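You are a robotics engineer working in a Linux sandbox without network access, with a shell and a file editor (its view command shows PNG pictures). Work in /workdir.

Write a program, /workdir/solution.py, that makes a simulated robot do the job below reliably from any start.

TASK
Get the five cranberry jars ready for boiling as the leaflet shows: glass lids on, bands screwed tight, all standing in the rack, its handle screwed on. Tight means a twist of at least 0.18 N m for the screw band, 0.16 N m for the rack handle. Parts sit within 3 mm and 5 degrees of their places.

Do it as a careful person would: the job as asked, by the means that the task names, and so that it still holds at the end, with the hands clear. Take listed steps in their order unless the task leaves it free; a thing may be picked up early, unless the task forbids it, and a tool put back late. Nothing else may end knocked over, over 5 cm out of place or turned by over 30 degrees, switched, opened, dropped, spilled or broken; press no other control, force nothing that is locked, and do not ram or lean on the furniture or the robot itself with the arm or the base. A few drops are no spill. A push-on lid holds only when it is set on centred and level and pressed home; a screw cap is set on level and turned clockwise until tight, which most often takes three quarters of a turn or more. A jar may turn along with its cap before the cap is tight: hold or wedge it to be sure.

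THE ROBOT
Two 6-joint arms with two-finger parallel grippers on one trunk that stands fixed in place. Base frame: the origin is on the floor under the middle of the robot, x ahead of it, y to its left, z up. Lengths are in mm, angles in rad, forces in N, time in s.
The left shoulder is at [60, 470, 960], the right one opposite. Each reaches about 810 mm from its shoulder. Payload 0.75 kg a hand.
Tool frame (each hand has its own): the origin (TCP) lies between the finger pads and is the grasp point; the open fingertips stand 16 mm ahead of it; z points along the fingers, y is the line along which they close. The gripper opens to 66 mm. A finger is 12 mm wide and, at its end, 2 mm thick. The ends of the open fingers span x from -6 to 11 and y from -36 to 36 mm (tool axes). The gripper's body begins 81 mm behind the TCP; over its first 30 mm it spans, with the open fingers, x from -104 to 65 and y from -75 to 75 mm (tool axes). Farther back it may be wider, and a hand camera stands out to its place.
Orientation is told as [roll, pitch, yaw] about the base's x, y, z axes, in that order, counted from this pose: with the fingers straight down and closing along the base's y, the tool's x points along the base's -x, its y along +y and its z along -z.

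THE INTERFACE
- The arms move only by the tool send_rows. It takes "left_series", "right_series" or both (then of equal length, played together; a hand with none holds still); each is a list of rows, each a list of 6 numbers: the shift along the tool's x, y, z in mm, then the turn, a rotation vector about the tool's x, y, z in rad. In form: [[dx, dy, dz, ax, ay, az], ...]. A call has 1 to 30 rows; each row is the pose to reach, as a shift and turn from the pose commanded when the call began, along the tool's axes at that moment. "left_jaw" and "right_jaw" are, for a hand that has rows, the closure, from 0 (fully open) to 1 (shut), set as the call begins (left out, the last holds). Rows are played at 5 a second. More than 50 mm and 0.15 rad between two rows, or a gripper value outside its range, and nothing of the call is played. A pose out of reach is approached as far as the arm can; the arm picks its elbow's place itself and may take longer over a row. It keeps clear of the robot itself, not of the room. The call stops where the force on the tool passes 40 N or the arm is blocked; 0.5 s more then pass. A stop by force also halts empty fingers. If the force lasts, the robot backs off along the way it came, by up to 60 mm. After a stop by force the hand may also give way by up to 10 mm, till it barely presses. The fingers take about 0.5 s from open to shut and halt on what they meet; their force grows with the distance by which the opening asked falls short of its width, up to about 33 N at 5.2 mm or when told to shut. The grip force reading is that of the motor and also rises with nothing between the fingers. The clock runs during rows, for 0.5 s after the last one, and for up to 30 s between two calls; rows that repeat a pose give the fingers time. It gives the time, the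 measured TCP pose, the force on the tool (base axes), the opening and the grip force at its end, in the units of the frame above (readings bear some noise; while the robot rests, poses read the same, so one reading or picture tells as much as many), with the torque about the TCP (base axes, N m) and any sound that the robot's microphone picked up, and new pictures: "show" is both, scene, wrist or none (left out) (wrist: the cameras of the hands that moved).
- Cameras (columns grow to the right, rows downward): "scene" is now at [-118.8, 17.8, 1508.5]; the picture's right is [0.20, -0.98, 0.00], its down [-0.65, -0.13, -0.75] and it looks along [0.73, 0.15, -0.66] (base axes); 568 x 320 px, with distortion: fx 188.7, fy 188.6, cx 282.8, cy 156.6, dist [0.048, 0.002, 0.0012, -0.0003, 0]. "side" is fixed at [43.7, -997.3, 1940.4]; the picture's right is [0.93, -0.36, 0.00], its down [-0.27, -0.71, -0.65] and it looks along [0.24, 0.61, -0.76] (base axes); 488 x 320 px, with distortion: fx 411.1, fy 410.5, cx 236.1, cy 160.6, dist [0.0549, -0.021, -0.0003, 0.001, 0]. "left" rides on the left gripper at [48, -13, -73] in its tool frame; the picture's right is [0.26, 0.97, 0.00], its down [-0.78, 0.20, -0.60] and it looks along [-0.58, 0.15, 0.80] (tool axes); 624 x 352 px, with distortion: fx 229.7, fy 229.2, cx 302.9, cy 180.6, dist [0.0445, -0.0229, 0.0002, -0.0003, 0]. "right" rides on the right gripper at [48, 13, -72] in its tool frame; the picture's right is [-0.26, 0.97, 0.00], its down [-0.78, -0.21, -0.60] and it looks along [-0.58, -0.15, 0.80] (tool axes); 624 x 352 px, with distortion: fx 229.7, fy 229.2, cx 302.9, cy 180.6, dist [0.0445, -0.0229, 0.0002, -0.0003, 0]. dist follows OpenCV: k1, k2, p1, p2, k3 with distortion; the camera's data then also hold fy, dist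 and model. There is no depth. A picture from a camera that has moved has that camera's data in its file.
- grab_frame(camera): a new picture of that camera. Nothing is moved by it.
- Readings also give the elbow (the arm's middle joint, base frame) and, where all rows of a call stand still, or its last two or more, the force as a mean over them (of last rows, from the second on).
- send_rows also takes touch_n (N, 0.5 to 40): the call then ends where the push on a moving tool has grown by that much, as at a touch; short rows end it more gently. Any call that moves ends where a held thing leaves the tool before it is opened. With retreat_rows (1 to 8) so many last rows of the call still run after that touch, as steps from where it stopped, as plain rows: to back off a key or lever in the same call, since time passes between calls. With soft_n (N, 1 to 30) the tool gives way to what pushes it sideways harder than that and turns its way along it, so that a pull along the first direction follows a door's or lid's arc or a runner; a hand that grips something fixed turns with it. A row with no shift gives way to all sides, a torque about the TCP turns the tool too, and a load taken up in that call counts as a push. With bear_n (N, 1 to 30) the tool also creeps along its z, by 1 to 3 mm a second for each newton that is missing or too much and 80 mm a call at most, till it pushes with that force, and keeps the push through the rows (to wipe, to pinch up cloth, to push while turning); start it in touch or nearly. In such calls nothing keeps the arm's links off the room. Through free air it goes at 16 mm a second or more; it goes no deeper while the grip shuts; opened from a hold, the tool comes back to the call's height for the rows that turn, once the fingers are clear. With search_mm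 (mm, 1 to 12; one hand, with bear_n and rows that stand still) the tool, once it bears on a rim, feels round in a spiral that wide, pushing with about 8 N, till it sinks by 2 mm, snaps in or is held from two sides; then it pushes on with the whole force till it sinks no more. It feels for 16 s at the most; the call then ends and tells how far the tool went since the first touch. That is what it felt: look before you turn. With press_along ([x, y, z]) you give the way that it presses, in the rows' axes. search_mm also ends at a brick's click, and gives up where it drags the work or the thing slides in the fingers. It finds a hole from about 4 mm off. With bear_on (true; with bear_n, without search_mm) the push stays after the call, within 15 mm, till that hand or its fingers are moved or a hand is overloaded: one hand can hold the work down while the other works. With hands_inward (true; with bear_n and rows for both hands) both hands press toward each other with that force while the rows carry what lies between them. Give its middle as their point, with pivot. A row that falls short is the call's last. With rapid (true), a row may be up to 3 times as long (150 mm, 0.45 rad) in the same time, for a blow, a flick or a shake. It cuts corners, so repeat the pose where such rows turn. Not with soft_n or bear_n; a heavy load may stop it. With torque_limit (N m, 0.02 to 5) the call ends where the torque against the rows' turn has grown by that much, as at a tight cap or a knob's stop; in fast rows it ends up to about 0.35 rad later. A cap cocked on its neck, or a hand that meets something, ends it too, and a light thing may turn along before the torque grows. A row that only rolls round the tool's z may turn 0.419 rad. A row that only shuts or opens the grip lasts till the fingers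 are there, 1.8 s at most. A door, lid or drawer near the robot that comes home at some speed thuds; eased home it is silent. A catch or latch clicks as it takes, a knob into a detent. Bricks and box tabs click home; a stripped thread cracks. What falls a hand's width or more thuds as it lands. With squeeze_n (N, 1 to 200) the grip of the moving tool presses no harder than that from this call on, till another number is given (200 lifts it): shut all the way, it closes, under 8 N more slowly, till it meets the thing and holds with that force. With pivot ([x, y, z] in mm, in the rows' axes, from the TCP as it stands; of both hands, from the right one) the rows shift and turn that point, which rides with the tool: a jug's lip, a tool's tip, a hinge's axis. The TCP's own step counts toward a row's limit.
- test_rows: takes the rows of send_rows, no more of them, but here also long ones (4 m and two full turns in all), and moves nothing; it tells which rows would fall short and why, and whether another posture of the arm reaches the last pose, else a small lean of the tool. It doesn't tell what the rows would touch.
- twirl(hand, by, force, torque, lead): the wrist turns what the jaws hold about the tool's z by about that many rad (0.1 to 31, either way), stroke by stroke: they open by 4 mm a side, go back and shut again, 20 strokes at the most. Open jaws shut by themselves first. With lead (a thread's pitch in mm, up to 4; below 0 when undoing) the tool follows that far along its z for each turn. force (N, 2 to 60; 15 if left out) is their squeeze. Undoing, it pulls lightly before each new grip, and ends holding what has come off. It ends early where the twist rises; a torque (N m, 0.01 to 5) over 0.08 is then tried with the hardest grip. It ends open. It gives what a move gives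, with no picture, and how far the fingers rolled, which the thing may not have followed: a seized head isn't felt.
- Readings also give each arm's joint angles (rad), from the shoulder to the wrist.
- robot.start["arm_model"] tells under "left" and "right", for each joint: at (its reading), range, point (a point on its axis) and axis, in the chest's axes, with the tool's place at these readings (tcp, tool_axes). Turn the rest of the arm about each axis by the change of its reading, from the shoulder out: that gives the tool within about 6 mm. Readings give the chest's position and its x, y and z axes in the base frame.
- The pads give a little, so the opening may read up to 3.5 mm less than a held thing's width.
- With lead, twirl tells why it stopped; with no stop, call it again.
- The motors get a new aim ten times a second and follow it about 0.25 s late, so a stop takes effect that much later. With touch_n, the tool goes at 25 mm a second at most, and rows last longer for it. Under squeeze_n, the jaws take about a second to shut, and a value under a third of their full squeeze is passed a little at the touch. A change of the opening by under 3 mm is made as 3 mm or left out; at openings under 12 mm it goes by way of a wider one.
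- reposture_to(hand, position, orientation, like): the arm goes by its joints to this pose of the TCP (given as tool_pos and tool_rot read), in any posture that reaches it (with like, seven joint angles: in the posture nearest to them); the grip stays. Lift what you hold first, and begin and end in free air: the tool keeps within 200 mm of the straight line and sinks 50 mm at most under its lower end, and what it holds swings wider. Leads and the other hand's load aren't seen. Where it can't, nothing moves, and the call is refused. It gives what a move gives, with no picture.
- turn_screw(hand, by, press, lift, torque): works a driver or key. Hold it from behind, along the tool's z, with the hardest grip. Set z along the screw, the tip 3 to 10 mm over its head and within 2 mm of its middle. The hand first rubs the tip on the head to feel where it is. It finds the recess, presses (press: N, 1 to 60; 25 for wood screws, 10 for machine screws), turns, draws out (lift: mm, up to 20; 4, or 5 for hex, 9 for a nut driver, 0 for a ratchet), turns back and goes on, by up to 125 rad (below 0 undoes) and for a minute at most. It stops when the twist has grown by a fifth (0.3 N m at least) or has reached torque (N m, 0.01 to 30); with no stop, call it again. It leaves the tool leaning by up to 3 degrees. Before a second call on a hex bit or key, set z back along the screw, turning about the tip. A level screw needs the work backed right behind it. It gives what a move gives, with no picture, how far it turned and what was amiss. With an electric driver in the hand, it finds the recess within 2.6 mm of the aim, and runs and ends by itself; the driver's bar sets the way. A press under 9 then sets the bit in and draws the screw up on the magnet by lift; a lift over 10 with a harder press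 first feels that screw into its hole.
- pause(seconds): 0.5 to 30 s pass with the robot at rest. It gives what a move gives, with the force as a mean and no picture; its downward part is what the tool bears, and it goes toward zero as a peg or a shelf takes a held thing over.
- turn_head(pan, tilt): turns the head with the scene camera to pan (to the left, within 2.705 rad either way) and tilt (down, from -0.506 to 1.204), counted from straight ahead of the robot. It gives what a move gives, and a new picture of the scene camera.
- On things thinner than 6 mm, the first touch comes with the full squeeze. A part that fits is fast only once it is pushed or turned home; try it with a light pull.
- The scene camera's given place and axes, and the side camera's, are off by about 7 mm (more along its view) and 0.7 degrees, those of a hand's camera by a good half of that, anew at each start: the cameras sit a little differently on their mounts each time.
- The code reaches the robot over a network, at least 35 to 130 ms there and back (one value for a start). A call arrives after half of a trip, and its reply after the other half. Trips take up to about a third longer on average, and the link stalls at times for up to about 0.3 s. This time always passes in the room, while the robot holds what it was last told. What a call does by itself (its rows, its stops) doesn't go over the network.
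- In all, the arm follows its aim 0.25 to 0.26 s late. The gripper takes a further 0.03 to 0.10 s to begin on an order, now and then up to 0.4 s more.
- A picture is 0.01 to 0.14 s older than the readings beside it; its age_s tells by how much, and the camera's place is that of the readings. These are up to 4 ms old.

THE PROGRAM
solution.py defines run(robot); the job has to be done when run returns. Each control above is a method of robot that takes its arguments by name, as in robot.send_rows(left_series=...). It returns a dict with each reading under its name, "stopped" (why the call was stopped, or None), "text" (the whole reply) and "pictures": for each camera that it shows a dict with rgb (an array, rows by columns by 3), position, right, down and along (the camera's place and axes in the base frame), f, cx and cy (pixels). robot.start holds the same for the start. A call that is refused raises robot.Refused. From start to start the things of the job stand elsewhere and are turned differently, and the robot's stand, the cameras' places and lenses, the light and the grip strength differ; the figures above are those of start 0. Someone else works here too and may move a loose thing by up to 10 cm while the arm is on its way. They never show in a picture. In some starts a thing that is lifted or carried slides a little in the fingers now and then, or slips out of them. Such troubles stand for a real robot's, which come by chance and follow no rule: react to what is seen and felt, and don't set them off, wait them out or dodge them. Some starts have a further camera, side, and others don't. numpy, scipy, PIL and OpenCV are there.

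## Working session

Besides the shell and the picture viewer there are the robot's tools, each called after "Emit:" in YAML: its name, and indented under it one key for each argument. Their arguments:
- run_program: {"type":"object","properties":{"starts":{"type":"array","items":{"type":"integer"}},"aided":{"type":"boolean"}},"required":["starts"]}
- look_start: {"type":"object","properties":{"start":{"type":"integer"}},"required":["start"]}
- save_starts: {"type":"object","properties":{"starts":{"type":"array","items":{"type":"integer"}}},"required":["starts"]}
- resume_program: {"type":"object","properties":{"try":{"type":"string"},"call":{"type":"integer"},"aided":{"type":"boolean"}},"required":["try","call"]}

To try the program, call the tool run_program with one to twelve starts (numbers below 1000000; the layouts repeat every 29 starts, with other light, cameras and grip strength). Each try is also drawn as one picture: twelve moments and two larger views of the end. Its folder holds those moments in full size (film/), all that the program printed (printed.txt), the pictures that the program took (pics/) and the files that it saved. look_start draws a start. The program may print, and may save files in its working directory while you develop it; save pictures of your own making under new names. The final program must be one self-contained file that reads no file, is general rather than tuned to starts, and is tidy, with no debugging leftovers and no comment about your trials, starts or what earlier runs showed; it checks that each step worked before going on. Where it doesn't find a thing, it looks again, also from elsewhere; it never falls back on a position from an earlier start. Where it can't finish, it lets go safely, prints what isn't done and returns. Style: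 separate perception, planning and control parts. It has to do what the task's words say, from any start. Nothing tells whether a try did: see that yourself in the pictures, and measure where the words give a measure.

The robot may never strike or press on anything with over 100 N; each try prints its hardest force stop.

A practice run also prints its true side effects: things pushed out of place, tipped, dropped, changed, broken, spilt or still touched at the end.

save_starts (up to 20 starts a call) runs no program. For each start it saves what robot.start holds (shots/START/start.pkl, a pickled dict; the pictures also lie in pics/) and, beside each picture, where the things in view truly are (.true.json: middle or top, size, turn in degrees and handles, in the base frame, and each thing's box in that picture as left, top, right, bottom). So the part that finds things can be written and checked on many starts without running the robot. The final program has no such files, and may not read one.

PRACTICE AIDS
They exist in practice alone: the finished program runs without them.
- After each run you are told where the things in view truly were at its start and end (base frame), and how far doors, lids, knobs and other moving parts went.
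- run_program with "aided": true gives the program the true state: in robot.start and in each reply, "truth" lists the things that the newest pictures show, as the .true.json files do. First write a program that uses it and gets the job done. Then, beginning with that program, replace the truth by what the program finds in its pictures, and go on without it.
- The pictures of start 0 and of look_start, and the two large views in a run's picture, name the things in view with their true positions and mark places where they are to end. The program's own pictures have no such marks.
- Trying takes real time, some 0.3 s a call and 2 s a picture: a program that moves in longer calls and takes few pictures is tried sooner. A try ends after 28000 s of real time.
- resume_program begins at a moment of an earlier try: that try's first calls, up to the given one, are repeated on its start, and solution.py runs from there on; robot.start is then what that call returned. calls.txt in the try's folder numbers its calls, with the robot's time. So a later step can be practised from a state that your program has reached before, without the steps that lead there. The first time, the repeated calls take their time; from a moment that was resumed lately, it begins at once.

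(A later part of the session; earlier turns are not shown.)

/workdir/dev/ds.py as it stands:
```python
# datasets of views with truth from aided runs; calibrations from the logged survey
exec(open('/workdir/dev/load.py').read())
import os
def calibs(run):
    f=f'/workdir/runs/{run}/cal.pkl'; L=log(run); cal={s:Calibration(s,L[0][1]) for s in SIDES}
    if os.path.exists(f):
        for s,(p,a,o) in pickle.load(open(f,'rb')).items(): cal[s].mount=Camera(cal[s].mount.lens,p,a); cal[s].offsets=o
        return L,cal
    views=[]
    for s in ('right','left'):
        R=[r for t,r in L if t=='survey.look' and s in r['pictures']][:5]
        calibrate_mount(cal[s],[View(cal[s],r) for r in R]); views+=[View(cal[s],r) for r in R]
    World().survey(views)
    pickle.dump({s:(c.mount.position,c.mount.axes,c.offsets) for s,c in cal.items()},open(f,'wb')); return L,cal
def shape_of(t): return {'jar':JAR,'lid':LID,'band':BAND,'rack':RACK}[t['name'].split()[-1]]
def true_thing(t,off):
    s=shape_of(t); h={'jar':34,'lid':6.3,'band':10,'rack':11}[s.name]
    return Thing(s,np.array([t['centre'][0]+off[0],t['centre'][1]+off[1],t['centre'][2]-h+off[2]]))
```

```bash
cd /workdir && cat src/h_job.py
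```

```text
# ======================================================================================
# Control: the job
# ======================================================================================

# How far a part sinks once it is in line with its seat, the height over its seat at which it still
# counts as sunk in, and the step of the search for that line.
Fit = namedtuple("Fit", "depth margin spacing")
FITS = {JAR: Fit(17.0, 6.0, 2.5), LID: Fit(4.8, 2.2, 2.0), BAND: Fit(10.0, 4.0, 1.8), HANDLE: Fit(8.5, 4.0, 2.0)}
SEATED = spread([2.5, 2.5, 2.5], 0.04)  # how far a part that was let go may be from its seat
STUD_TOP = 22.0
STEEPEST_HOLD = 0.25  # a part that had to be taken with more lean is set down and taken anew


class Job:
    """The leaflet's steps. Each is checked, and begun anew if it did not work."""

    def __init__(self, robot):
        state = dict(robot.start)
        self.arms = {side: Arm(robot, state, side) for side in SIDES}
        self.world = World()
        self.rod_grips = cycle(ROD_GRIPS)
        self.handle_tight = False

    def work(self):
        self.attempt(self.survey)
        self.attempt(self.draw_rack)
        while min(self.world.rack.stages) < BANDED:
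            self.attempt(self.bring_part, min(self.world.rack.stages) + 1)
        for well in sorted(range(5), key=lambda well: -self.world.rack.part(well).foot[1]):
            if self.world.rack.stages[well] < TIGHT:
                self.attempt(self.tighten_band, well)
        self.attempt(self.tighten_handle, self.attempt(self.set_handle))

    def attempt(self, step, *arguments):
        reason = None
        for _ in range(10):
            try:
                if reason is not None:
                    self.free_hands()
                return step(*arguments)
            except Setback as setback:
                reason = setback
                print("Once more, as", reason)
        raise Impasse(reason)

    def unfinished(self):
        stages = self.world.rack.stages if self.world.rack else (EMPTY,) * 5
        tasks = {FILLED: "jars to stand in the rack", COVERED: "lids to put on", BANDED: "bands to put on",
                 TIGHT: "bands to screw tight"}
        counts = {task: sum(reached < stage for reached in stages) for stage, task in tasks.items()}
        counts["handle to screw on"] = int(not self.handle_tight)
        return [f"{count} {task}" for task, count in counts.items() if count]

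    # Moving about

    def way(self, arm, position, axes):
        points = hand_points(OPEN if arm.held is None else arm.width)
        if arm.held is not None:
            points = np.vstack([points, held_points(arm.held)])
        step = 34.0 if arm.held is None else 28.0
        return plan_way(arm.side, arm.joints, position, axes, points, self.world.obstacles(), step)

    def park(self, arm):
        position, axes = parking(arm.side)
        if np.linalg.norm(arm.pose[0] - position) > 40:
            arm.follow(self.way(arm, position, axes))

    def take_arm(self, side):
        """That arm, once the other one is out of its way."""
        self.park(self.arms[OTHER[side]])
        return self.arms[side]

    def look(self, arm, position, axes):
        return arm.view_after(self.way(arm, position, axes), opening=OPEN if arm.held is None else None)

    def views_around(self):
        """Pictures of the whole table, one after the other, and then once more with the wrists turned."""
        for yaw in (0.0, 0.8):
            for side in SIDES:
                near = [view_of(side, np.array([250.0, y * OUTWARD[side], 0.0]), 230.0) for y in (330, 100)]
                for position, axes in lookouts(side) + near:
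                    yield self.look(self.take_arm(side), position, axes @ turn(yaw * OUTWARD[side] * UP))

    # Taking and letting go

    def take(self, arm, position, axes, grip, opening=OPEN, hover=5.0):
        """Lower the open fingers round a thing and close them. They are put in line at the height `hover`."""
        tips, start = position + axes @ FINGERTIP, arm.pose
        arm.move(position + hover * UP, axes, step=10.0, opening=opening)
        left = arm.point(FINGERTIP)[2] - tips[2]
        for blocked in (hover + 6, 11, 11):
            if left < blocked and (left > 1.5 or gap(arm.point(FINGERTIP), tips) > 2.5):
                left = arm.lower(FINGERTIP, tips)
        if left < grip.slack:
            arm.grip(0.0)
            if arm.holds(grip):
                return
            arm.grip(opening)
        arm.move(*start)
        raise Setback("the fingers did not get round the thing")

    def pick_up(self, arm, thing, position, axes, grip, opening=OPEN):
        self.take(arm, position, axes, grip, opening, hover=22.0)
        held = thing.in_frame(*arm.pose)
        held.foot[1], held.axis = 0.0, unit(held.axis * [1, 0, 1])
        arm.held, arm.held_width = held, arm.width

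    def let_go(self, arm, opening=OPEN):
        """Open the fingers, draw them back and look at what they held."""
        position, axes = arm.pose
        arm.grip(opening)
        return arm.view_after(joint_line(arm.side, arm.joints, position - STAND_OFF * axes[:, 2], axes, 12.0))

    def set_aside(self, arm):
        """Stand what the hand holds on a free spot of the table. Gives it as it then stands."""
        held, obstacles = arm.held, self.world.obstacles()
        spot = free_spot(arm.side, obstacles)
        axes = plan_setting(arm.side, held, spot, obstacles)[1] if held.axis[2] < -0.5 else fingers_down(azimuth(arm.side, spot))
        points = held_points(held)
        lowest = points[(points @ axes.T)[:, 2].argmin()]
        position = spot - axes @ held.at(held.shape.height / 2) * FLAT - (axes @ lowest)[2] * UP
        arm.follow(self.way(arm, position + 30 * UP, axes))
        arm.move(position + 8 * UP, axes, step=7.0)
        arm.lower(lowest, position + axes @ lowest - 2.5 * UP)
        thing = held.from_frame(*arm.pose)
        self.let_go(arm)
        if thing.shape is HANDLE:
            self.world.handle = thing
        else:
            self.world.loose.append(thing)
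        return thing

    def free_hands(self):
        """After a setback: set down what is held, bar the upright handle, and look at the table under the hands."""
        for arm in self.arms.values():
            if arm.held is None and arm.width < OPEN - 10 and self.world.rack is not None:
                arm.grip(OPEN)
                self.world.notice(self.look(arm, *view_of(arm.side, arm.pose[0])))
            elif arm.held is not None and not (arm.held.shape is HANDLE and arm.held.axis[2] < -0.5):
                self.set_aside(arm)

    # The rack

    def survey(self):
        views = []
        for side in reversed(SIDES):
            arm, replies = self.take_arm(side), []
            for pose in lookouts(side):
                self.look(arm, *pose)
                replies.append(dict(arm.state))
            calibrate_mount(arm.calibration, [View(arm.calibration, reply) for reply in replies])
            views += [View(arm.calibration, reply) for reply in replies]
        self.world = World()
        self.world.survey(views)
        if self.world.rack is None:
            raise Setback("the rack was not seen")

    def look_for_rack(self, arm):
        """Look for the rack from above, and if need be from around. Gives the view that shows it."""
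        for pose in views_near(arm.side, self.world.rack.foot) + lookouts(arm.side):
            view = self.look(arm, *pose)
            if self.world.follow_rack(view):
                return view
        raise Setback("the rack is not where it was")

    def draw_rack(self):
        """Draw the rack by the collar of its stud out from between the trays, and turn one well away from the robot."""
        world = self.world
        arm = self.take_arm(nearer_side(world.rack.foot))
        for _ in range(3):
            expected = world.rack.foot
            position, axes = plan_rack_grasp(arm.side, expected)
            if not world.follow_rack(self.look(arm, position - 70 * axes[:, 2], axes)):
                self.look_for_rack(arm)
            elif gap(world.rack.foot, expected) < 10:
                break
        else:
            raise Setback("the rack does not keep its place")
        self.take(arm, *plan_rack_grasp(arm.side, world.rack.foot), GRIPS[RACK], opening=46.0)
        twist = -wrap(world.rack.yaw, 0.4 * np.pi)
        axes = fingers_down(azimuth(arm.side, world.rack.foot) + twist)
        for leg in range(3):
            reached = arm.point(FINGERTIP)
            centre = (reached + (RACK_PLACE - reached) * X, RACK_PLACE, 2 * RACK_PLACE - reached)[leg]  # the drag holds the arm back
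            if arm.holds(GRIPS[RACK]):
                tips = centre * FLAT + (TABLE + GRIPS[RACK].height - 1) * UP
                arm.move(tips - axes @ FINGERTIP, axes, step=14.0, swing=0.04, touching=True)
        world.rack = replace(world.rack, foot=arm.point(FINGERTIP) * FLAT + TABLE * UP, yaw=world.rack.yaw + twist)
        arm.relax()
        self.let_go(arm, 46.0)
        self.look_for_rack(arm)
        if gap(world.rack.foot, RACK_PLACE) > 18:
            raise Setback("the rack did not follow the hand")

    # Jars, lids and bands

    def next_part(self, shape):
        """The loose part of that shape that is nearest to the rack. A lid that has fallen may lie upturned."""
        def known():
            return [thing for thing in self.world.loose if thing.shape is shape or (thing.shape, shape) == (UPTURNED, LID)]

        views = self.views_around()
        while not known():
            view = next(views, None)
            if view is None:
                raise Impasse(f"no loose {shape.name} was found")
            self.world.notice(view)
        return min(known(), key=lambda thing: gap(thing.foot, self.world.rack.foot))

    def bring_part(self, stage):
        world = self.world
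        thing = self.next_part(STAGES[stage][0])
        arm = self.take_arm(nearer_side(thing.foot))
        if thing.shape is UPTURNED:
            self.turn_over(arm, thing)
            raise Setback("a lid had to be turned over first")
        well = choose_well(world.rack, stage, thing, arm.side)
        self.fetch(arm, thing, world.rack.part(well, stage).foot)
        if abs(arm.held.axis[0]) > STEEPEST_HOLD:
            self.fetch(arm, self.set_aside(arm), world.rack.part(well, stage).foot)
        try:
            seat = self.insert(arm, lambda: self.aim_at_well(arm, well, stage))
            if not sits_right(world.measure_part(self.let_go(arm), well, stage, SEATED), seat):
                raise Setback(f"the {thing.shape.name} is not seen to sit right")
        except Setback:
            if not world.on_rack(arm.pose[0]) or not self.well_has_reached(arm, well, stage):
                raise
        world.advance(well, stage)

    def turn_over(self, arm, lid):
        """Take an upturned lid by its rim, and tip it right side up on the bare table."""
        spot = free_spot(arm.side, self.world.obstacles(but=lid))
        self.fetch(arm, lid, spot)
        for pose in (view_of(arm.side, spot, 130.0), plan_tipping(arm.side, spot)):
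            arm.follow(self.way(arm, *pose))
        arm.grip(OPEN)
        self.world.notice(self.look(arm, *view_of(arm.side, spot)))

    def well_has_reached(self, arm, well, stage):
        """Whether two more views show the part of a stage in its place. If it sits askew, it counts as loose."""
        self.free_hands()
        parts = list(self.parts_seen(arm, well, stage))
        seat = self.world.rack_for(arm.side).part(well, stage).foot
        if len(parts) == 2 and any(sits_right(part, seat) for part in parts):
            return True
        self.world.loose += parts[1:]
        return False

    def parts_seen(self, arm, well, stage):
        """The part of a stage as the views from two sides of its well show it, if they do."""
        for yaw in (0.7, -0.7):
            view = self.look(arm, *view_of(arm.side, self.world.rack.part(well).foot, 150.0, yaw))
            self.world.follow_rack(view)
            part = self.world.measure_part(view, well, stage, SEATED)
            if part is not None:
                yield part

    def fetch(self, arm, thing, seat):
        """Look at a loose part from close by, and take it if it is still there."""
        world, grasp = self.world, None
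        for _ in range(4):
            before, grasp = grasp, plan_grasp(arm.side, thing, seat, world.obstacles(but=thing))
            if grasp is None:
                raise Impasse(f"a {thing.shape.name} is out of reach")
            position, axes = grasp
            if before is not None and gap(position, before[0]) < 10 and np.abs(axes - before[1]).max() < 0.25:
                break
            view = self.look(arm, position - STAND_OFF * axes[:, 2], axes)
            seen = world.measure(view, thing)
            if seen is None:
                world.loose.remove(thing)
                world.notice(view)
                world.notice(self.look(arm, *view_of(arm.side, thing.foot)))
                raise Setback(f"the {thing.shape.name} is not where it was")
            thing.foot = seen.foot
            world.notice(view)
        self.pick_up(arm, thing, *grasp, GRIPS[thing.shape])
        world.loose.remove(thing)

    def aim_at_well(self, arm, well, stage):
        """Look at the held part and at what it is to sit on. Gives its seat, if need be from the rack's place alone."""
        world, rack_is_checked = self.world, False
        viewpoint = np.array([0.0, 0.0, 45.0] if stage == FILLED else [6.0, -58.0 * OUTWARD[arm.side], 50.0])
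        for _ in range(4):
            expected = world.rack_for(arm.side).part(well, stage).foot
            setting = plan_setting(arm.side, arm.held, expected, world.obstacles(but=well))
            if setting is None:
                raise Setback("the well is out of reach with this grasp")
            position, axes = setting
            view = self.look(arm, position - axes @ viewpoint, axes)
            arm.held = view.held = measure_held([view], arm.held)
            seat = world.measure_seat(view, well, stage)
            if seat is not None and gap(seat, expected) < 10:
                return seat
            if seat is None and rack_is_checked:
                return expected
            self.look_for_rack(arm)
            rack_is_checked = True
        raise Setback("the seat is not seen")

    def insert(self, arm, aim):
        """Lower the held part onto the seat that `aim` finds, trying round it until the part sinks in.

        After each ring of places it goes back to where it got lowest, and that level may then count as its seat.
        """
        (depth, margin, spacing), lowest, best = FITS[arm.held.shape], np.inf, None
        for count, place in enumerate(probing_pattern(spacing)):
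            offset = best if place is None else place
            if count % 3 == 0:
                seat = aim()
                foot, axes = arm.held.foot, upright(arm.held, arm.pose[1])
                above = [seat + (depth + height) * UP - axes @ foot for height in (16, 7)]
                path = joint_line(arm.side, arm.joints, above[0], axes, 14.0)
                arm.follow(path + joint_line(arm.side, path[-1], above[1], axes, 5.0))
            arm.lower(foot, seat + offset + (depth - 7.5) * UP)
            for _ in range(2):
                if 1.5 < arm.point(foot)[2] - seat[2] < max(depth - 3, margin):
                    arm.lower(foot, seat + offset - 2.5 * UP)
            rest = arm.point(foot)[2] - seat[2]
            if rest < margin or (place is None and rest < min(lowest + 1.5, margin + 3)):
                return seat
            if rest < lowest:
                lowest, best = rest, offset
            arm.hoist(foot, seat[2] + depth + 8)
        raise Setback(f"the {arm.held.shape.name} does not sink in")

    # Screwing

    def regrip(self, arm, centre, grip):
        """Open the fingers, turn the wrist back and take hold again at the centre."""
        arm.grip(min(OPEN, grip.width + 24))
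        if arm.roll_left() < 3.0:
            arm.wind_back()
        if arm.point(ON_AXIS)[2] < centre[2] - 3:
            arm.hoist(ON_AXIS, centre[2] + 6)
        for _ in range(2):
            if arm.point(ON_AXIS)[2] > centre[2] + 2:
                arm.lower(ON_AXIS, centre)
        arm.trim(ON_AXIS, centre)
        arm.grip(0.0)
        if not arm.holds(grip):
            raise Setback("the fingers lost what they were turning")

    def screw_tight(self, arm, centre, grip, force, strokes):
        """Turn what the fingers hold until it is tight. The pressing keeps what is under it from turning along."""
        stiff = False
        for _ in range(strokes):
            if arm.roll_left() < 1.2 or arm.has_slid(centre, 5.0):
                self.regrip(arm, centre, grip)
            if stiff and arm.wrench(1.2 * force):
                return
            stiff = not stiff and arm.stroke(force)
        self.let_go(arm)
        raise Setback("the thread does not come tight")

    def tighten_band(self, well):
        world = self.world
        arm, seen_aslant = self.take_arm(nearer_side(world.rack.part(well).foot)), None
        for _ in range(4):
            expected = world.rack.part(well).foot
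            axes = wound_back(arm.side, expected)
            view = self.look(arm, expected + (GRIPS[BAND].height + STAND_OFF) * UP - axes @ FINGERTIP, axes)
            before = world.measure_part(view, well, BANDED, spread([2.5, 2.5, 2.5], 0.02)) or seen_aslant
            if before is not None and gap(before.foot, expected) < 10:
                break
            self.look_for_rack(arm)
            seen_aslant = next(self.parts_seen(arm, well, BANDED), None)
        else:
            raise Setback("the band is not seen on its jar")
        centre = before.foot * FLAT + (world.floor(arm.side) + STAGES[TIGHT][1] + DEEP_GRIP.height) * UP
        self.take(arm, centre - axes @ ON_AXIS, axes, DEEP_GRIP)
        self.screw_tight(arm, centre, DEEP_GRIP, 13.0, 10)
        after = world.measure_part(self.let_go(arm), well, TIGHT, SEATED) or next(self.parts_seen(arm, well, TIGHT), None)
        if after is None or after.foot[2] > max(before.foot[2] - 3, world.floor(arm.side) + STAGES[TIGHT][1] + 2.3):
            raise Setback("the band is not seen to have gone down its thread")
        world.advance(well, TIGHT)

    # The handle

    def locate_handle(self):
        """The handle with two views of it from above. If it is not where it was, the hands look round for it."""
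        world, search = self.world, self.views_around()
        while True:
            if world.handle is not None:
                middle, height = world.handle.at(ROD_MIDDLE), world.handle.at(KNOB)[2] - TABLE + 130
                arm = self.take_arm(nearer_side(middle))
                views = [self.look(arm, *view_of(arm.side, middle, height, yaw)) for yaw in (-0.7, 0.7)]
                if world.seek_handle(views):
                    return world.handle, views
            view = next(search, None)
            if view is None:
                raise Impasse("the handle was not found")
            world.seek_handle([view])

    def fetch_handle(self):
        """Take the handle by its knob: directly if it stands, else by way of the other hand. Gives the arm."""
        handle, views = self.locate_handle()
        arm = self.take_arm(nearer_side(handle.at(ROD_MIDDLE)))
        if handle.axis[2] > 0.7:
            self.take_handle(arm, handle, plan_standing_grasp, GRIPS[HANDLE], OPEN)
            arm.shift(30 * UP, step=10.0)
            return arm
        self.take_handle(arm, handle, plan_rod_grasp, next(self.rod_grips), 32.0)
        dangling = plan_dangling(arm.held, *arm.pose)
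        arm.shift(60 * UP, step=15.0)
        if socket_meets_cloth(views, handle):
            self.free_socket(arm, dangling)
        return self.hand_over(arm, self.arms[OTHER[arm.side]])

    def take_handle(self, arm, handle, plan, grip, opening):
        """Look at the handle from close by, and take it if it is still there."""
        position, axes = plan(arm.side, handle, grip)
        view = self.look(arm, position - STAND_OFF * axes[:, 2], axes)
        handle = fit_handle([view], handle, spread([3.0, 3.0, 1.0], 0.012, 0.04))
        if handle is None:
            raise Setback("the handle is not where it was")
        self.pick_up(arm, handle, *plan(arm.side, handle, grip), grip, opening)
        self.world.handle = None

    def free_socket(self, arm, pose):
        """Shake off the cloth, in which the socket may stick, over the place where both lay. The other hand watches."""
        arm.follow(self.way(arm, *pose))
        watcher, socket = self.arms[OTHER[arm.side]], arm.point(arm.held.foot)
        for _ in range(60):
            if not cloth_hangs_from(self.look(watcher, *plan_watching(watcher.side, socket)), socket):
                return self.park(watcher)
            arm.flick(95 * arm.pose[1] @ arm.held.axis)
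            arm.move(*pose)
        raise Impasse("the cloth does not come off the handle")

    def hand_over(self, giver, taker):
        giver.follow(self.way(giver, *plan_handover(giver.side, giver.held)))
        handle = giver.held.from_frame(*giver.pose)
        position, axes = plan_knob_grasp(taker.side, handle)
        taker.follow(self.way(taker, position - 120 * axes[:, 2], axes), opening=OPEN)
        view = taker.view_after(joint_line(taker.side, taker.joints, position - 45 * axes[:, 2], axes, 16.0))
        pinch = handle.at((giver.point(FINGERTIP) - handle.foot) @ handle.axis)
        handle = measure_offered(view, handle, pinch, giver.pose[1][:, 1])
        position, axes = plan_knob_grasp(taker.side, handle)
        taker.move(position, axes, step=8.0)
        taker.grip(0.0)
        if not taker.holds(GRIPS[HANDLE]):
            taker.grip(OPEN)
            taker.shift(-100 * axes[:, 2])
            self.park(taker)
            raise Setback("the knob was missed")
        held = handle.in_frame(*taker.pose)
        held.foot[1], held.axis = 0.0, unit(held.axis * [1, 0, 1])
        giver.grip(40.0)
        taker.held, taker.held_width = held, taker.width
        giver.shift(-70 * giver.pose[1][:, 2], step=15.0)
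        self.park(giver)
        return taker

    def aim_at_stud(self, arm):
        """Look at the held handle over the bare table and over the rack. Gives the seat of its socket."""
        world = self.world
        for _ in range(3):
            expected, views = world.rack.foot, []
            for offset in (150 * OUTWARD[arm.side] * Y - 20 * X, 0 * X):
                spot = expected * FLAT + offset + (TABLE + 100) * UP
                axes = upright(arm.held, wound_back(arm.side, spot))
                views.append(self.look(arm, spot - axes @ arm.held.foot, axes))
            arm.held = measure_held(views, arm.held)
            if not world.follow_rack(views[-1]):
                self.look_for_rack(arm)
            elif gap(world.rack.foot, expected) < 10:
                return world.rack_for(arm.side).at(STUD_TOP - FITS[HANDLE].depth)
        raise Setback("the stud is not seen")

    def set_handle(self):
        """Set the handle on the stud. It is let go only once a light pull shows that its thread has caught."""
        arm = next((arm for arm in self.arms.values() if arm.held is not None), None) or self.fetch_handle()
        seat = self.insert(arm, lambda: self.aim_at_stud(arm))
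        arm.stroke(7.0)
        height = arm.point(ON_AXIS)[2]
        arm.hoist(ON_AXIS, height + 13, touching=True)
        if arm.point(ON_AXIS)[2] > height + 3.5:
            raise Setback("the handle's thread has not caught")
        arm.relax()
        self.world.handle = Thing(HANDLE, seat)
        self.let_go(arm)
        return arm

    def tighten_handle(self, arm):
        world = self.world
        for _ in range(4):
            world.handle.foot = world.rack.foot * FLAT + world.handle.foot[2] * UP
            centre, axes = world.handle.at(GRIPS[HANDLE].height), wound_back(arm.side, world.rack.foot)
            if not world.follow_rack(self.look(arm, centre + STAND_OFF * UP - axes @ ON_AXIS, axes)):
                self.look_for_rack(arm)
            if gap(world.rack.foot, centre) < 4:
                break
        self.take(arm, centre - axes @ ON_AXIS, axes, GRIPS[HANDLE])
        self.screw_tight(arm, centre, GRIPS[HANDLE], 7.5, 12)
        self.let_go(arm)
        self.handle_tight = True

    def leave(self):
        """Set down what is still held, and take the hands clear."""
        for arm in sorted(self.arms.values(), key=lambda arm: abs(arm.pose[0][1])):
            try:
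                if arm.held is not None:
                    self.set_aside(arm)
                arm.grip(OPEN)
                self.park(arm)
            except Setback as reason:
                print(f"The {arm.side} hand could not be taken clear: {reason}")


def run(robot):
    job = Job(robot)
    try:
        job.work()
    except Impasse as reason:
        print("Stopping, as", reason)
    job.leave()
    left = job.unfinished()
    print("Not done: " + ", ".join(left) if left else "Done: five closed jars stand in the rack, and its handle is on.")
```

View /workdir/view/a.png

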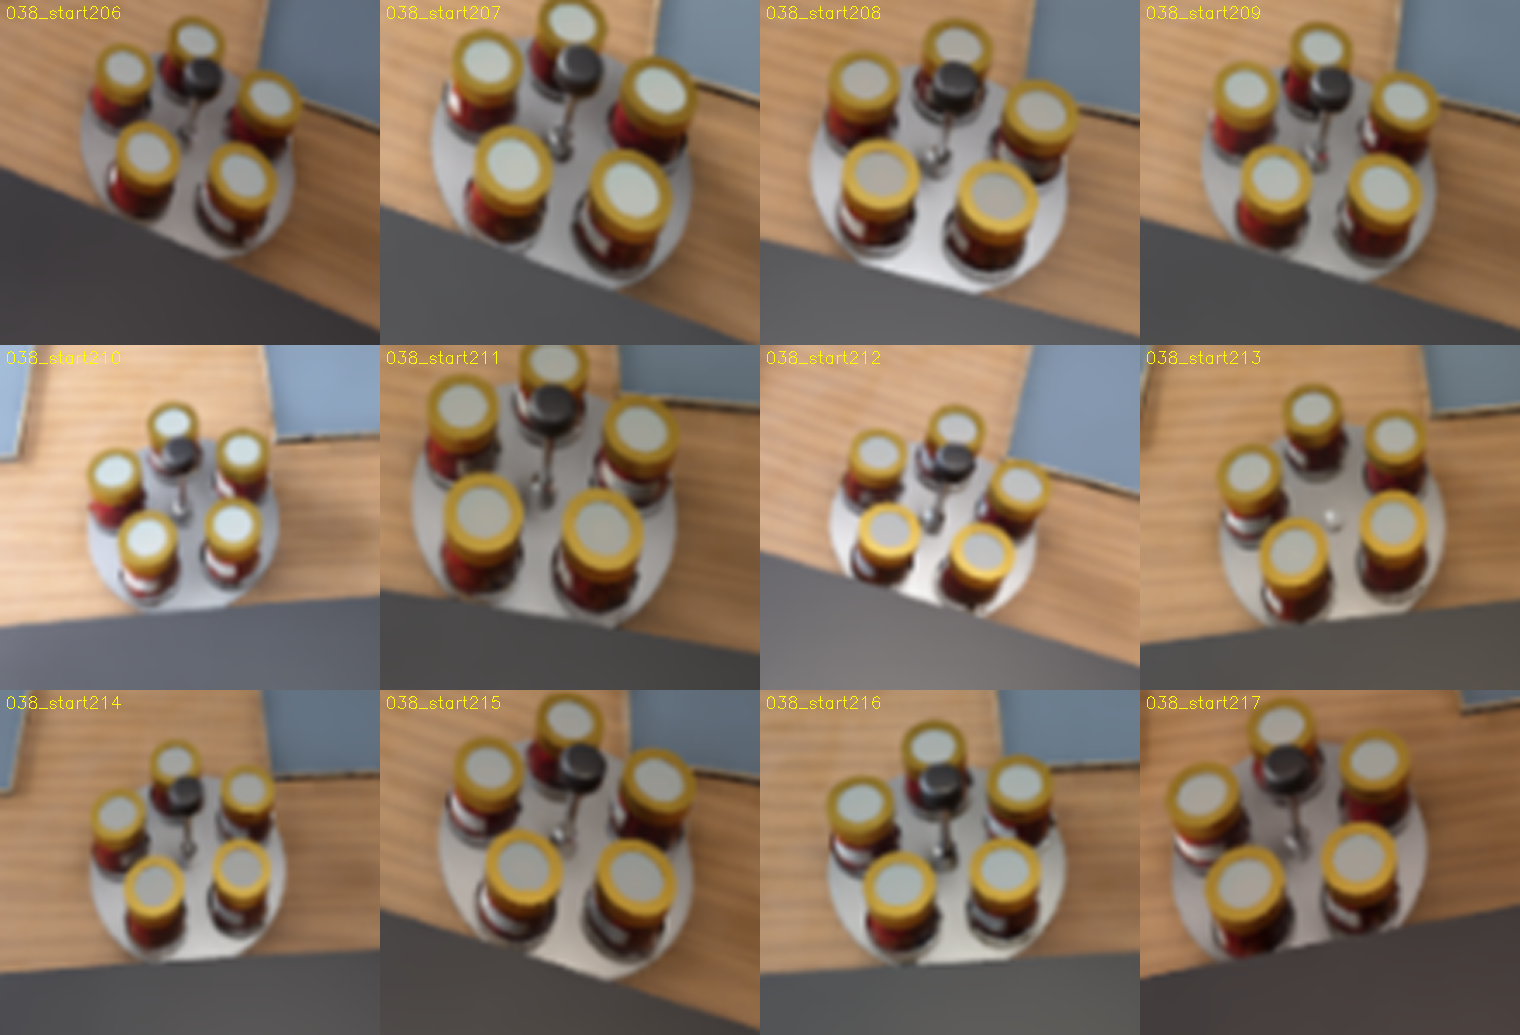

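View /workdir/runs/038_start213/film.png

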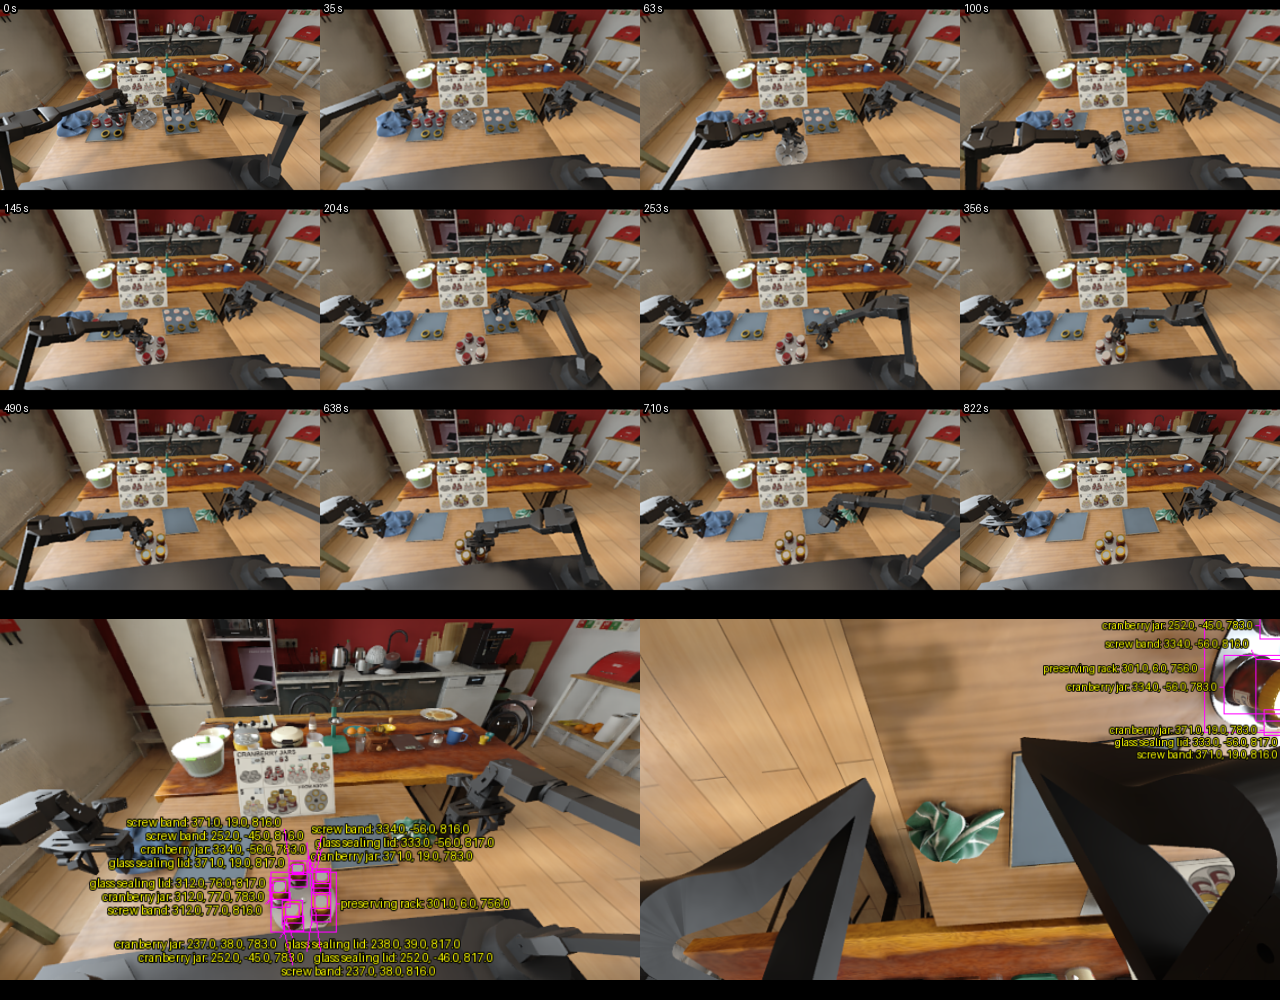

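```bash
cd /workdir && grep -n "handle\|HANDLE\|SURVEY" runs/038_start213/trace.txt | cut -c1-200 | head -70; cat src/d_find.py
```

```text
16:    handle None
17:  SURVEY [('right', array([-10.,   1.,  -2.,   7.,   7., -59.])), ('left', array([-11.,  -1.,  -4.,  39., -20.,   1.]))] 
573:STEP 365 set_handle
574:366 r t710(1882) set_handle.fetch_handle.locate_handle.views_around.take_arm.park n20 tip [ 319.  -232.8  924.8] z(0.006 0.001) q6 -1.44 F [ 3.  3. -0.] Tz 0.07 w 65.5  
575:367 r t715(1892) set_handle.fetch_handle.locate_handle.views_around.take_arm.park n24 tip [ 286.1 -440.2 1002.1] z(-0.010 -0.001) q6 0.06 F [-0.  1. -2.] Tz 0.03 w 65.5  
576:368 l t719(1900) set_handle.fetch_handle.locate_handle.views_around.look n16 tip [538.8 521.7 963.7] z(0.004 -0.001) q6 -1.59 F [-7. -1. -1.] Tz 0.05 w 65.9 PIC 
577:    handle None
578:369 l t722(1909) set_handle.fetch_handle.locate_handle.views_around.look n13 tip [408.2 211.7 966. ] z(0.005 -0.003) q6 0.20 F [-4.  3. -1.] Tz -0.05 w 65.9 PIC 
579:    handle None
580:370 l t725(1915) set_handle.fetch_handle.locate_handle.views_around.look n7 tip [419.1  43.  936.6] z(0.002 0.001) q6 -0.10 F [-6.  7. -3.] Tz 0.1 w 65.9 PIC 
581:    handle None
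582:371 l t728(1922) set_handle.fetch_handle.locate_handle.views_around.look n11 tip [379.3  -0.5 966.8] z(0.088 -0.122) q6 0.90 F [  6. -10.   2.] Tz -0.06 w 65.9 PIC 
583:    handle None
584:372 l t731(1929) set_handle.fetch_handle.locate_handle.views_around.look n10 tip [385.9 288.9 992.9] z(-0.002 0.002) q6 0.70 F [ 4. -3.  0.] Tz 0.07 w 65.9 PIC 
585:    handle None
586:373 l t734(1936) set_handle.fetch_handle.locate_handle.views_around.look n11 tip [235.8 340.8 956.1] z(-0.005 0.009) q6 0.01 F [ 3. -2.  2.] Tz 0.03 w 65.9 PIC 
587:    handle None
588:374 l t736(1942) set_handle.fetch_handle.locate_handle.views_around.look n9 tip [238.7 116.8 962.5] z(0.004 -0.005) q6 0.01 F [-2.  4. -2.] Tz 0.03 w 65.9 PIC 
589:    handle None
590:375 l t740(1949) set_handle.fetch_handle.locate_handle.views_around.take_arm.park n15 tip [ 285.7  438.5 1001.3] z(-0.009 -0.002) q6 -0.01 F [-0. -1. -3.] Tz -0.06 w 65.9  
591:376 r t744(1958) set_handle.fetch_handle.locate_handle.views_around.look n18 tip [ 537.5 -404.2  958.5] z(0.006 0.004) q6 -1.54 F [-6. -1. -1.] Tz -0.06 w 65.5 PIC 
592:    handle None
593:377 r t748(1966) set_handle.fetch_handle.locate_handle.views_around.look n15 tip [ 405.1 -211.3  964.8] z(-0.007 -0.001) q6 0.25 F [-2. -2. -2.] Tz 0.0 w 65.5 PIC 
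594:    handle None
595:378 r t750(1972) set_handle.fetch_handle.locate_handle.views_around.look n7 tip [416.5 -41.3 938.9] z(0.004 0.002) q6 -0.04 F [-4. -4. -1.] Tz -0.06 w 65.5 PIC 
596:    handle None
597:379 r t753(1979) set_handle.fetch_handle.locate_handle.views_around.look n11 tip [379.2   1.9 966.7] z(0.087 0.129) q6 0.96 F [7. 9. 2.] Tz 0.06 w 65.5 PIC 
598:    handle None
599:380 r t755(1984) set_handle.fetch_handle.locate_handle.views_around.look n7 tip [ 386.6 -169.9  993.9] z(0.002 -0.005) q6 0.76 F [4. 4. 1.] Tz 0.0 w 65.5 PIC 
600:    handle None
601:381 r t757(1990) set_handle.fetch_handle.locate_handle.views_around.look n8 tip [ 236.4 -340.6  956.6] z(-0.012 -0.005) q6 0.05 F [2. 3. 0.] Tz -0.08 w 65.5 PIC 
602:    handle None
603:382 r t760(1995) set_handle.fetch_handle.locate_handle.views_around.look n9 tip [ 241.3 -118.7  963.1] z(0.002 0.003) q6 0.06 F [-3. -4. -1.] Tz 0.03 w 65.5 PIC 
604:    handle None
605:383 r t764(2001) set_handle.fetch_handle.locate_handle.views_around.take_arm.park n15 tip [ 285.2 -441.2 1001. ] z(-0.008 -0.003) q6 0.05 F [ 1. -0. -3.] Tz 0.07 w 65.5  
606:384 l t769(2011) set_handle.fetch_handle.locate_handle.views_around.look n24 tip [540.8 523.5 958.2] z(-0.002 -0.003) q6 -2.40 F [-5. -0. -1.] Tz 0.0 w 65.9 PIC 
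607:    handle None
608:385 l t772(2018) set_handle.fetch_handle.locate_handle.views_around.look n13 tip [409.3 214.2 965.1] z(0.002 -0.001) q6 -0.60 F [-3.  2. -1.] Tz -0.09 w 65.9 PIC 
609:    handle None
610:386 l t775(2023) set_handle.fetch_handle.locate_handle.views_around.look n7 tip [420.2  42.  936. ] z(-0.001 -0.003) q6 -0.89 F [-7.  8. -2.] Tz 0.05 w 65.9 PIC 
611:    handle None
612:387 l t778(2029) set_handle.fetch_handle.locate_handle.views_around.look n11 tip [379.9   2.5 965.8] z(0.085 -0.123) q6 0.09 F [ 6. -8.  1.] Tz -0.06 w 65.9 PIC 
613:    handle None
614:388 l t780(2036) set_handle.fetch_handle.locate_handle.views_around.look n10 tip [385.  292.1 991.2] z(-0.003 0.003) q6 -0.10 F [ 4. -3.  1.] Tz 0.05 w 65.9 PIC 
615:    handle None
616:389 l t784(2043) set_handle.fetch_handle.locate_handle.views_around.look n11 tip [238.1 344.3 959.6] z(-0.009 0.004) q6 -0.81 F [ 4. -2.  1.] Tz 0.06 w 65.9 PIC 
617:    handle None
618:390 l t786(2049) set_handle.fetch_handle.locate_handle.views_around.look n9 tip [244.  118.1 962.4] z(0.005 -0.001) q6 -0.80 F [-3.  5. -1.] Tz -0.01 w 65.9 PIC 
619:    handle None
620:391 l t792(2057) set_handle.fetch_handle.locate_handle.views_around.take_arm.park n23 tip [ 286.8  438.  1000.8] z(-0.009 0.001) q6 0.00 F [-0. -0. -3.] Tz -0.04 w 65.9  
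621:392 r t796(2066) set_handle.fetch_handle.locate_handle.views_around.look n20 tip [ 488.5 -411.5  966.7] z(0.001 0.003) q6 -1.86 F [-4. -0. -2.] Tz -0.02 w 65.5  
622:393 r t798(2070) set_handle.fetch_handle.locate_handle.views_around.look n6 tip [ 542.1 -401.7  959.6] z(0.001 0.001) q6 -2.34 F [-6. -1. -1.] Tz -0.03 w 65.5 PIC 
623:    handle None
624:394 r t802(2078) set_handle.fetch_handle.locate_handle.views_around.look n15 tip [ 408.8 -214.6  962.7] z(-0.001 -0.003) q6 -0.54 F [ 2. -0. -1.] Tz 0.07 w 65.5 PIC 
625:    handle None
626:395 r t804(2083) set_handle.fetch_handle.locate_handle.views_around.look n7 tip [420.8 -43.4 934.4] z(-0.002 -0.000) q6 -0.84 F [-7. -7. -2.] Tz -0.02 w 65.5 PIC 
627:    handle None
628:396 r t807(2089) set_handle.fetch_handle.locate_handle.views_around.look n11 tip [379.9  -2.4 967.6] z(0.084 0.127) q6 0.15 F [5. 7. 2.] Tz 0.05 w 65.5 PIC 
629:    handle None
630:397 r t809(2094) set_handle.fetch_handle.locate_handle.views_around.look n7 tip [ 388.1 -172.2  991.2] z(-0.003 -0.005) q6 -0.05 F [5. 5. 1.] Tz -0.04 w 65.5 PIC 
631:    handle None
632:398 r t811(2101) set_handle.fetch_handle.locate_handle.views_around.look n8 tip [ 235.8 -340.2  958.6] z(-0.005 -0.003) q6 -0.72 F [3. 3. 1.] Tz -0.06 w 65.5 PIC 
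633:    handle None
634:399 r t814(2107) set_handle.fetch_handle.locate_handle.views_around.look n9 tip [ 245.1 -119.1  961.4] z(0.006 0.006) q6 -0.74 F [-2. -4. -1.] Tz -0.03 w 65.5 PIC 
635:    handle None
636:!! Stopping, as the handle was not found
640:!! Not done: 1 handle to screw on
# ======================================================================================
# Perception: finding things, and the errors of the joints
# ======================================================================================

CELL = 2.0  # size of a cell in the maps of the workspace
JOINT_ERROR = np.array([0.015, 0.01, 0.012, 0.035, 0.02, 0.04])  # typical lasting errors of the readings
JOINT_SCATTER = np.array([0.001, 0.001, 0.001, 0.002, 0.002, 0.002])  # and what differs from pose to pose
MAP_SIZE = tuple(((WORKSPACE[1] - WORKSPACE[0]) / CELL).astype(int))


def vote_map(camera, edges, shape, height, blur=3.0):
    """For each cell, about the share of a shape's circles that shows with its foot there."""
    rays, onward, weights = edges
    votes, length = np.zeros(np.prod(MAP_SIZE)), 0.0
    for radius, z, part in shape.rings:
        points = camera.hit(rays, height + z)
        steps = camera.hit(onward, height + z) - points
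        worth = weights * np.minimum(np.linalg.norm(steps, axis=1), 5.0)
        across = np.cross(unit(steps), UP)
        for outward in (across, -across):
            centres = points - radius * outward
            near = ((camera.position - centres) * outward).sum(1) > 0
            cells = np.round((centres[:, :2] - WORKSPACE[0]) / CELL).astype(int)
            valid = ((cells >= 0) & (cells < MAP_SIZE)).all(1) & ((part == "all") | (near != (part == "far")))
            votes += np.bincount(np.ravel_multi_index(cells[valid].T, MAP_SIZE), worth[valid], len(votes))
        length += np.pi * radius * (2 if part == "all" else 1)
    return ndimage.gaussian_filter(votes.reshape(MAP_SIZE), blur / CELL) * 2 * np.pi * (blur / CELL) ** 2 / length


def peaks(scores, least, most):
    """The cells that score best within their surroundings, best first."""
    cells = np.argwhere((scores == ndimage.maximum_filter(scores, 15)) & (scores > least))
    return cells[np.argsort(-scores[tuple(cells.T)])[:most]]


def cell_point(cell, height):
    return np.r_[WORKSPACE[0] + CELL * cell, height]


def surface_colours(view, thing, rings, blocks=()):
    """The colours that a view shows along circles on a thing (given like a shape's rings)."""
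    camera = view.camera
    points = outline(Thing(Shape("probe", 0, 0, rings, ()), thing.foot, thing.axis), camera.position, 2.5)[0]
    return sample(view.colour, camera.project(points[view.shows(points, blocks)]))


def disc(height, radii=(5.0, 10.0, 15.0)):
    return [(radius, height, "all") for radius in radii]


def share_of(test, colours):
    return test(*colours.T).sum() / (len(colours) + 3)


def cranberry(red, green, blue):
    return (red - green > 0.25 * (red + green + 10)) & (blue > 0.8 * green)


def golden(red, green, blue):
    return (green - blue > 0.33 * (green + 10)) & (red > 0.95 * green) & (red < 1.45 * green + 22)


def orange(red, green, blue):
    return (red > 1.6 * green + 5) & (blue < 0.8 * green)


def pale(*channels):
    return (np.min(channels, axis=0) > 70) & (np.ptp(channels, axis=0) < 0.33 * np.max(channels, axis=0))


def black(*channels):
    brightest = np.max(channels, axis=0)
    return np.clip((130 - brightest) / 70, 0, 1) * np.clip(2.5 - 7 * np.ptp(channels, axis=0) / (brightest + 25), 0, 1)


def steely(*channels):
    brightest = np.max(channels, axis=0)
    return np.clip(brightest / 130, 0, 1) * np.clip(1.6 - 7 * np.ptp(channels, axis=0) / (brightest + 25), 0, 1)


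def looks_right(view, thing):
    """Whether outline and colours suit a thing that is expected there. Level faces may show only glare."""
    if thing is None:
        return False
    shape = thing.shape
    if shape is JAR:
        rings = disc(54.0, (8.0, 16.0)) + [(27.0, 17.0, "facing"), (27.0, 38.0, "facing")]
        return thing.match > 0.36 and share_of(cranberry, surface_colours(view, thing, rings)) > 0.1
    if shape is BAND:
        rings = disc(shape.height, (23.0,)) + [(28.2, 7.0, "facing"), (28.2, 14.0, "facing")]
        return thing.match > 0.5 and share_of(golden, surface_colours(view, thing, rings)) > 0.15
    if shape is LID:
        middle, rim = (surface_colours(view, thing, rings) for rings in (disc(shape.height), disc(shape.height, (21.0,))))
        on_jar = thing.foot[2] > TRAY + JAR.height / 2  # glass on glass gives only a faint edge
        return thing.match > (0.25 if on_jar else 0.36) and share_of(pale, middle) > 0.6 and share_of(golden, rim) < 0.2
    if shape is UPTURNED:
        return thing.match > 0.4 and share_of(orange, surface_colours(view, thing, disc(6.8, (22.0,)))) > 0.45
    return thing.match > 0.35


def unmistakable(view, thing):
    """The stricter test for a thing that turns up in a search."""
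    if not looks_right(view, thing):
        return False
    if thing.shape is LID:
        greys = surface_colours(view, thing, disc(LID.height, (5.0, 10.0, 15.0, 20.0))).mean(1)
        return thing.match > 0.62 and np.percentile(np.abs(greys / np.median(greys) - 1), 80) < 0.07
    return thing.shape in (JAR, UPTURNED) or thing.match > 0.66


def detect(view, shapes, looseness=1.0):
    """All things of these shapes that one view shows standing on the table or the trays."""
    camera, edges, found = view.camera, view.edge_rays(), []
    for shape in shapes:
        for cell in peaks(vote_map(camera, edges, shape, TRAY), 0.17 if shape is JAR else 0.3, 12):
            fit = track([view], Thing(shape, cell_point(cell, TRAY)), spread([3, 3, 6 * looseness], 0.025 * looseness),
                        blurs=(2,), least=0.5)
            if unmistakable(view, fit):
                found.append(fit)
    found.sort(key=lambda thing: -thing.match)
    return [thing for i, thing in enumerate(found) if all(gap(thing.foot, other.foot) > 30 for other in found[:i])]


def find_rack(view, stages, looseness=1.0):
    """The rack, where a rim shows together with what its five wells hold; else None."""
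    camera, edges = view.camera, view.edge_rays()
    votes = {stage: np.minimum(vote_map(camera, edges, STAGES[stage][0], TABLE + STAGES[stage][1], 4.0), 0.5)
             for stage in set(stages)}
    racks = [Thing(RACK, np.zeros(3), yaw=yaw, stages=stages)
             for yaw in np.arange(0, np.pi * (2 if len(votes) > 1 else 0.4), 0.07)]
    scores = np.array([sum(np.roll(votes[stage], -np.round(rack.part(well).foot[:2] / CELL).astype(int), (0, 1))
                           for well, stage in enumerate(stages)) for rack in racks])
    fits = [track([view], replace(racks[scores[:, cell[0], cell[1]].argmax()], foot=cell_point(cell, TABLE)),
                  spread([4, 4, 8 * looseness], 0.03 * looseness, 0.05), least=0.5)
            for cell in peaks(scores.max(0) + vote_map(camera, edges, RACK, TABLE, 5.0), 0.6, 2)]
    return max((fit for fit in fits if looks_right(view, fit)), key=lambda fit: fit.match, default=None)


def black_spots(views, height, blocks):
    """Places at a height that the views show black from near by."""
    cells = np.indices(MAP_SIZE)[:, ::2, ::2]
    points = np.c_[WORKSPACE[0] + CELL * cells.reshape(2, -1).T, np.full(cells[0].size, height)]
    total, count = np.zeros(len(points)), np.full(len(points), 0.7)
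    for view in views:
        seen = view.shows(points, blocks) & view.near(points)
        total[seen] += black(*sample(view.colour, view.camera.project(points[seen])).T)
        count += seen
    scores = ndimage.gaussian_filter((total / count).reshape(cells[0].shape), 3.5 / CELL)
    return [cell_point(2 * cell, height) for cell in peaks(scores, 0.15, 7)]


def rod_scores(views, knobs, axes, blocks):
    """For each pose of the handle, how far the pictures' edges run along its rod."""
    rods = knobs[..., None, :] - np.linspace(18, 104, 16)[:, None] * axes[..., None, :]
    total, count = np.zeros(knobs.shape[:-1]), 6.0
    for view in views:
        pixels = view.camera.project(rods)
        normals = unit(pixels[..., -1:, ::-1] - pixels[..., :1, ::-1]) * [1, -1]
        seen = view.shows(rods.reshape(-1, 3), blocks).reshape(rods.shape[:-1])
        total, count = total + (view.agreement(pixels, normals, 2) * seen).sum(-1), count + seen.sum(-1)
    return total / count


def fit_handle(views, guess, modes, blocks=(), expected=True):
    """The handle as the views show it near a guess; None if they do not. As its edges are faint, its colours count too."""
    views, best = [view for view in views if view.near(guess.at(KNOB))], replace(guess, match=0.0)
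    for _ in range(3):
        fit = track(views, best, modes, blocks=blocks, least=0.4)
        if fit is None or fit.match < max(best.match, 0.22):
            break
        best = fit
    if best.match == 0:
        return None
    for test, radius, heights in ((steely, 2.0, range(4, 92, 5)), (black, 10.0, (106, 112, 118))):
        rings = [(radius, height, "all") for height in heights]
        best.match += 0.2 * share_of(test, np.vstack([surface_colours(view, best, rings, blocks) for view in views]))
    return best if best.match > (0.47 if expected else 0.62) else None


def find_handle(views, others, expected):
    """The handle, standing on its peg or lying: a black knob from which a rod leads to a socket."""
    guesses = [] if expected is None else [expected]
    guesses += [Thing(HANDLE, spot - KNOB * UP) for spot in black_spots(views, TRAY + KNOB, others)]
    axes = np.array([[unit(heading(angle) + 0.06 * UP)] * 7 for angle in np.arange(0, 2 * np.pi, 0.05)])
    aside = np.cross(axes, UP) * np.linspace(-10, 10, 7)[:, None]
    for spot in black_spots(views, TRAY + HANDLE.radius, others):
        scores = rod_scores([view for view in views if view.near(spot)], spot + aside, axes, others)
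        guesses += [Thing(HANDLE, spot + aside[i, j] - KNOB * axes[i, j], axes[i, j]) for i, j in peaks(scores, 0.1, 3)]
    fits = [fit_handle(views, guess, spread([4, 4, 2], 0.03, 0.03), others, guess is expected) for guess in guesses]
    return max((fit for fit in fits if fit is not None), key=lambda fit: fit.match, default=None)


Fix = namedtuple("Fix", "view shape height local")  # a thing's top: its true height, and where a camera saw it


def fixes_of(view, thing):
    camera = view.camera
    parts, floor = ([thing.part(well) for well in range(5)], TABLE) if thing.shape is RACK else ([thing], TRAY)
    return [Fix(view, part.shape, floor + part.shape.height, (part.at(part.shape.height) - camera.position) @ camera.axes)
            for part in parts]


def calibrate_joints(calibrations, fixes):
    """Find the joints' errors for which all views agree on where things are, and on their heights.

    Gives the number of pairs of sightings that then agree.
    """
    views = list(dict.fromkeys(fix.view for fix in fixes))
    owner = np.array([views.index(fix.view) for fix in fixes])
    kinds = np.array([fix.shape.name for fix in fixes])
    first, second = np.nonzero((kinds[:, None] == kinds) & (owner[:, None] < owner))
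    spreads = np.r_[JOINT_ERROR, JOINT_ERROR, np.tile(JOINT_SCATTER, len(views))]
    errors = np.zeros((2 + len(views), 6))  # of both arms, then what each single view adds
    for width in np.repeat((22, 14, 8, 5, 3), 3):
        points, slopes, depths = [], np.zeros((len(fixes), 3, *errors.shape)), []
        for i, fix in enumerate(fixes):
            calibration, own = fix.view.calibration, 2 + owner[i]
            arm, joints = SIDES.index(calibration.side), fix.view.joints + errors[own]
            camera = calibration.camera(joints)
            ray = camera.axes @ fix.local
            point = camera.hit(ray, fix.height)
            motion = jacobian(calibration.side, joints + calibration.offsets, point)
            motion[:2] -= np.outer(ray[:2] / ray[2], motion[2])
            slopes[i, :, arm] = slopes[i, :, own] = motion
            points.append([point[0], point[1], camera.position[2] + ray[2] - fix.height])
            depths.append([-ray[2], np.linalg.norm(ray)])
        points, slopes, (drop, distance) = np.array(points), slopes.reshape(len(fixes), 3, -1), np.array(depths).T
        noise = 0.3 + 0.0015 * distance ** 2 / drop
        apart, variance = (points[first] - points[second])[:, :2], noise[first] ** 2 + noise[second] ** 2
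        alike = np.exp(-(apart ** 2).sum(1) / (2 * (width ** 2 + 2 * variance)))
        company = np.bincount(np.r_[first, second], np.r_[alike, alike], len(fixes))
        weights = np.r_[np.repeat(2 * alike / (variance + 0.1 * width ** 2) / (1 + company[first]), 2),
                        1 / ((0.025 * drop) ** 2 + points[:, 2] ** 2)]
        rows = np.vstack([(slopes[first] - slopes[second])[:, :2].reshape(-1, errors.size), slopes[:, 2]])
        pull = rows.T * weights
        errors -= np.linalg.solve(pull @ rows + np.diag(spreads ** -2.0),
                                  pull @ np.r_[apart.ravel(), points[:, 2]] + errors.ravel() / spreads ** 2).reshape(-1, 6)
        for calibration, offsets in zip(calibrations, errors):
            calibration.offsets = offsets.copy()
    return int((alike > 0.5).sum())
```

```bash
cd /workdir && python3 dev/lp.py 038_start213 368 372 384 388 -c 2 -s 1.3 && cat dev/sv.py
```

```text
"""helpers: states of a run"""
exec(open('/workdir/dev/ds.py').read())
SH={s.name:s for s in (JAR,LID,BAND,RACK,HANDLE)}
def _thing(p): return None if p is None else Thing(SH[p[0]],np.array(p[1]),np.array(p[2]),p[3],tuple(p[4]))
class Run:
    def __init__(s,run):
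        s.name=run; s.L=log(run); s.S=pickle.load(open(f'/workdir/runs/{run}/states.pkl','rb')); last=s.S[max(s.S)]; s.cal={}
        for h,a in last['arms'].items():
            c=Calibration.__new__(Calibration); c.side,c.offsets,c.mount=h,np.array(a['o']),Camera(tuple(np.array(x) for x in a['lens']),np.array(a['p']),np.array(a['R'])); s.cal[h]=c
    def view(s,i): r=s.L[i][1]; h=[k for k in r['pictures'] if k in SIDES][0]; return View(s.cal[h],r)
    def world(s,i):
        st=s.S[max(k for k in s.S if k<i)]; w=World(); w.loose,w.rack,w.handle=[_thing(t) for t in st['loose']],_thing(st['rack']),_thing(st['handle']); return w
def sheet(ims,c=2,out='/workdir/view/a.png'):
    while len(ims)%c: ims.append(ims[0]*0)
    cv2.imwrite(out,np.vstack([np.hstack(ims[i:i+c]) for i in range(0,len(ims),c)]))
```

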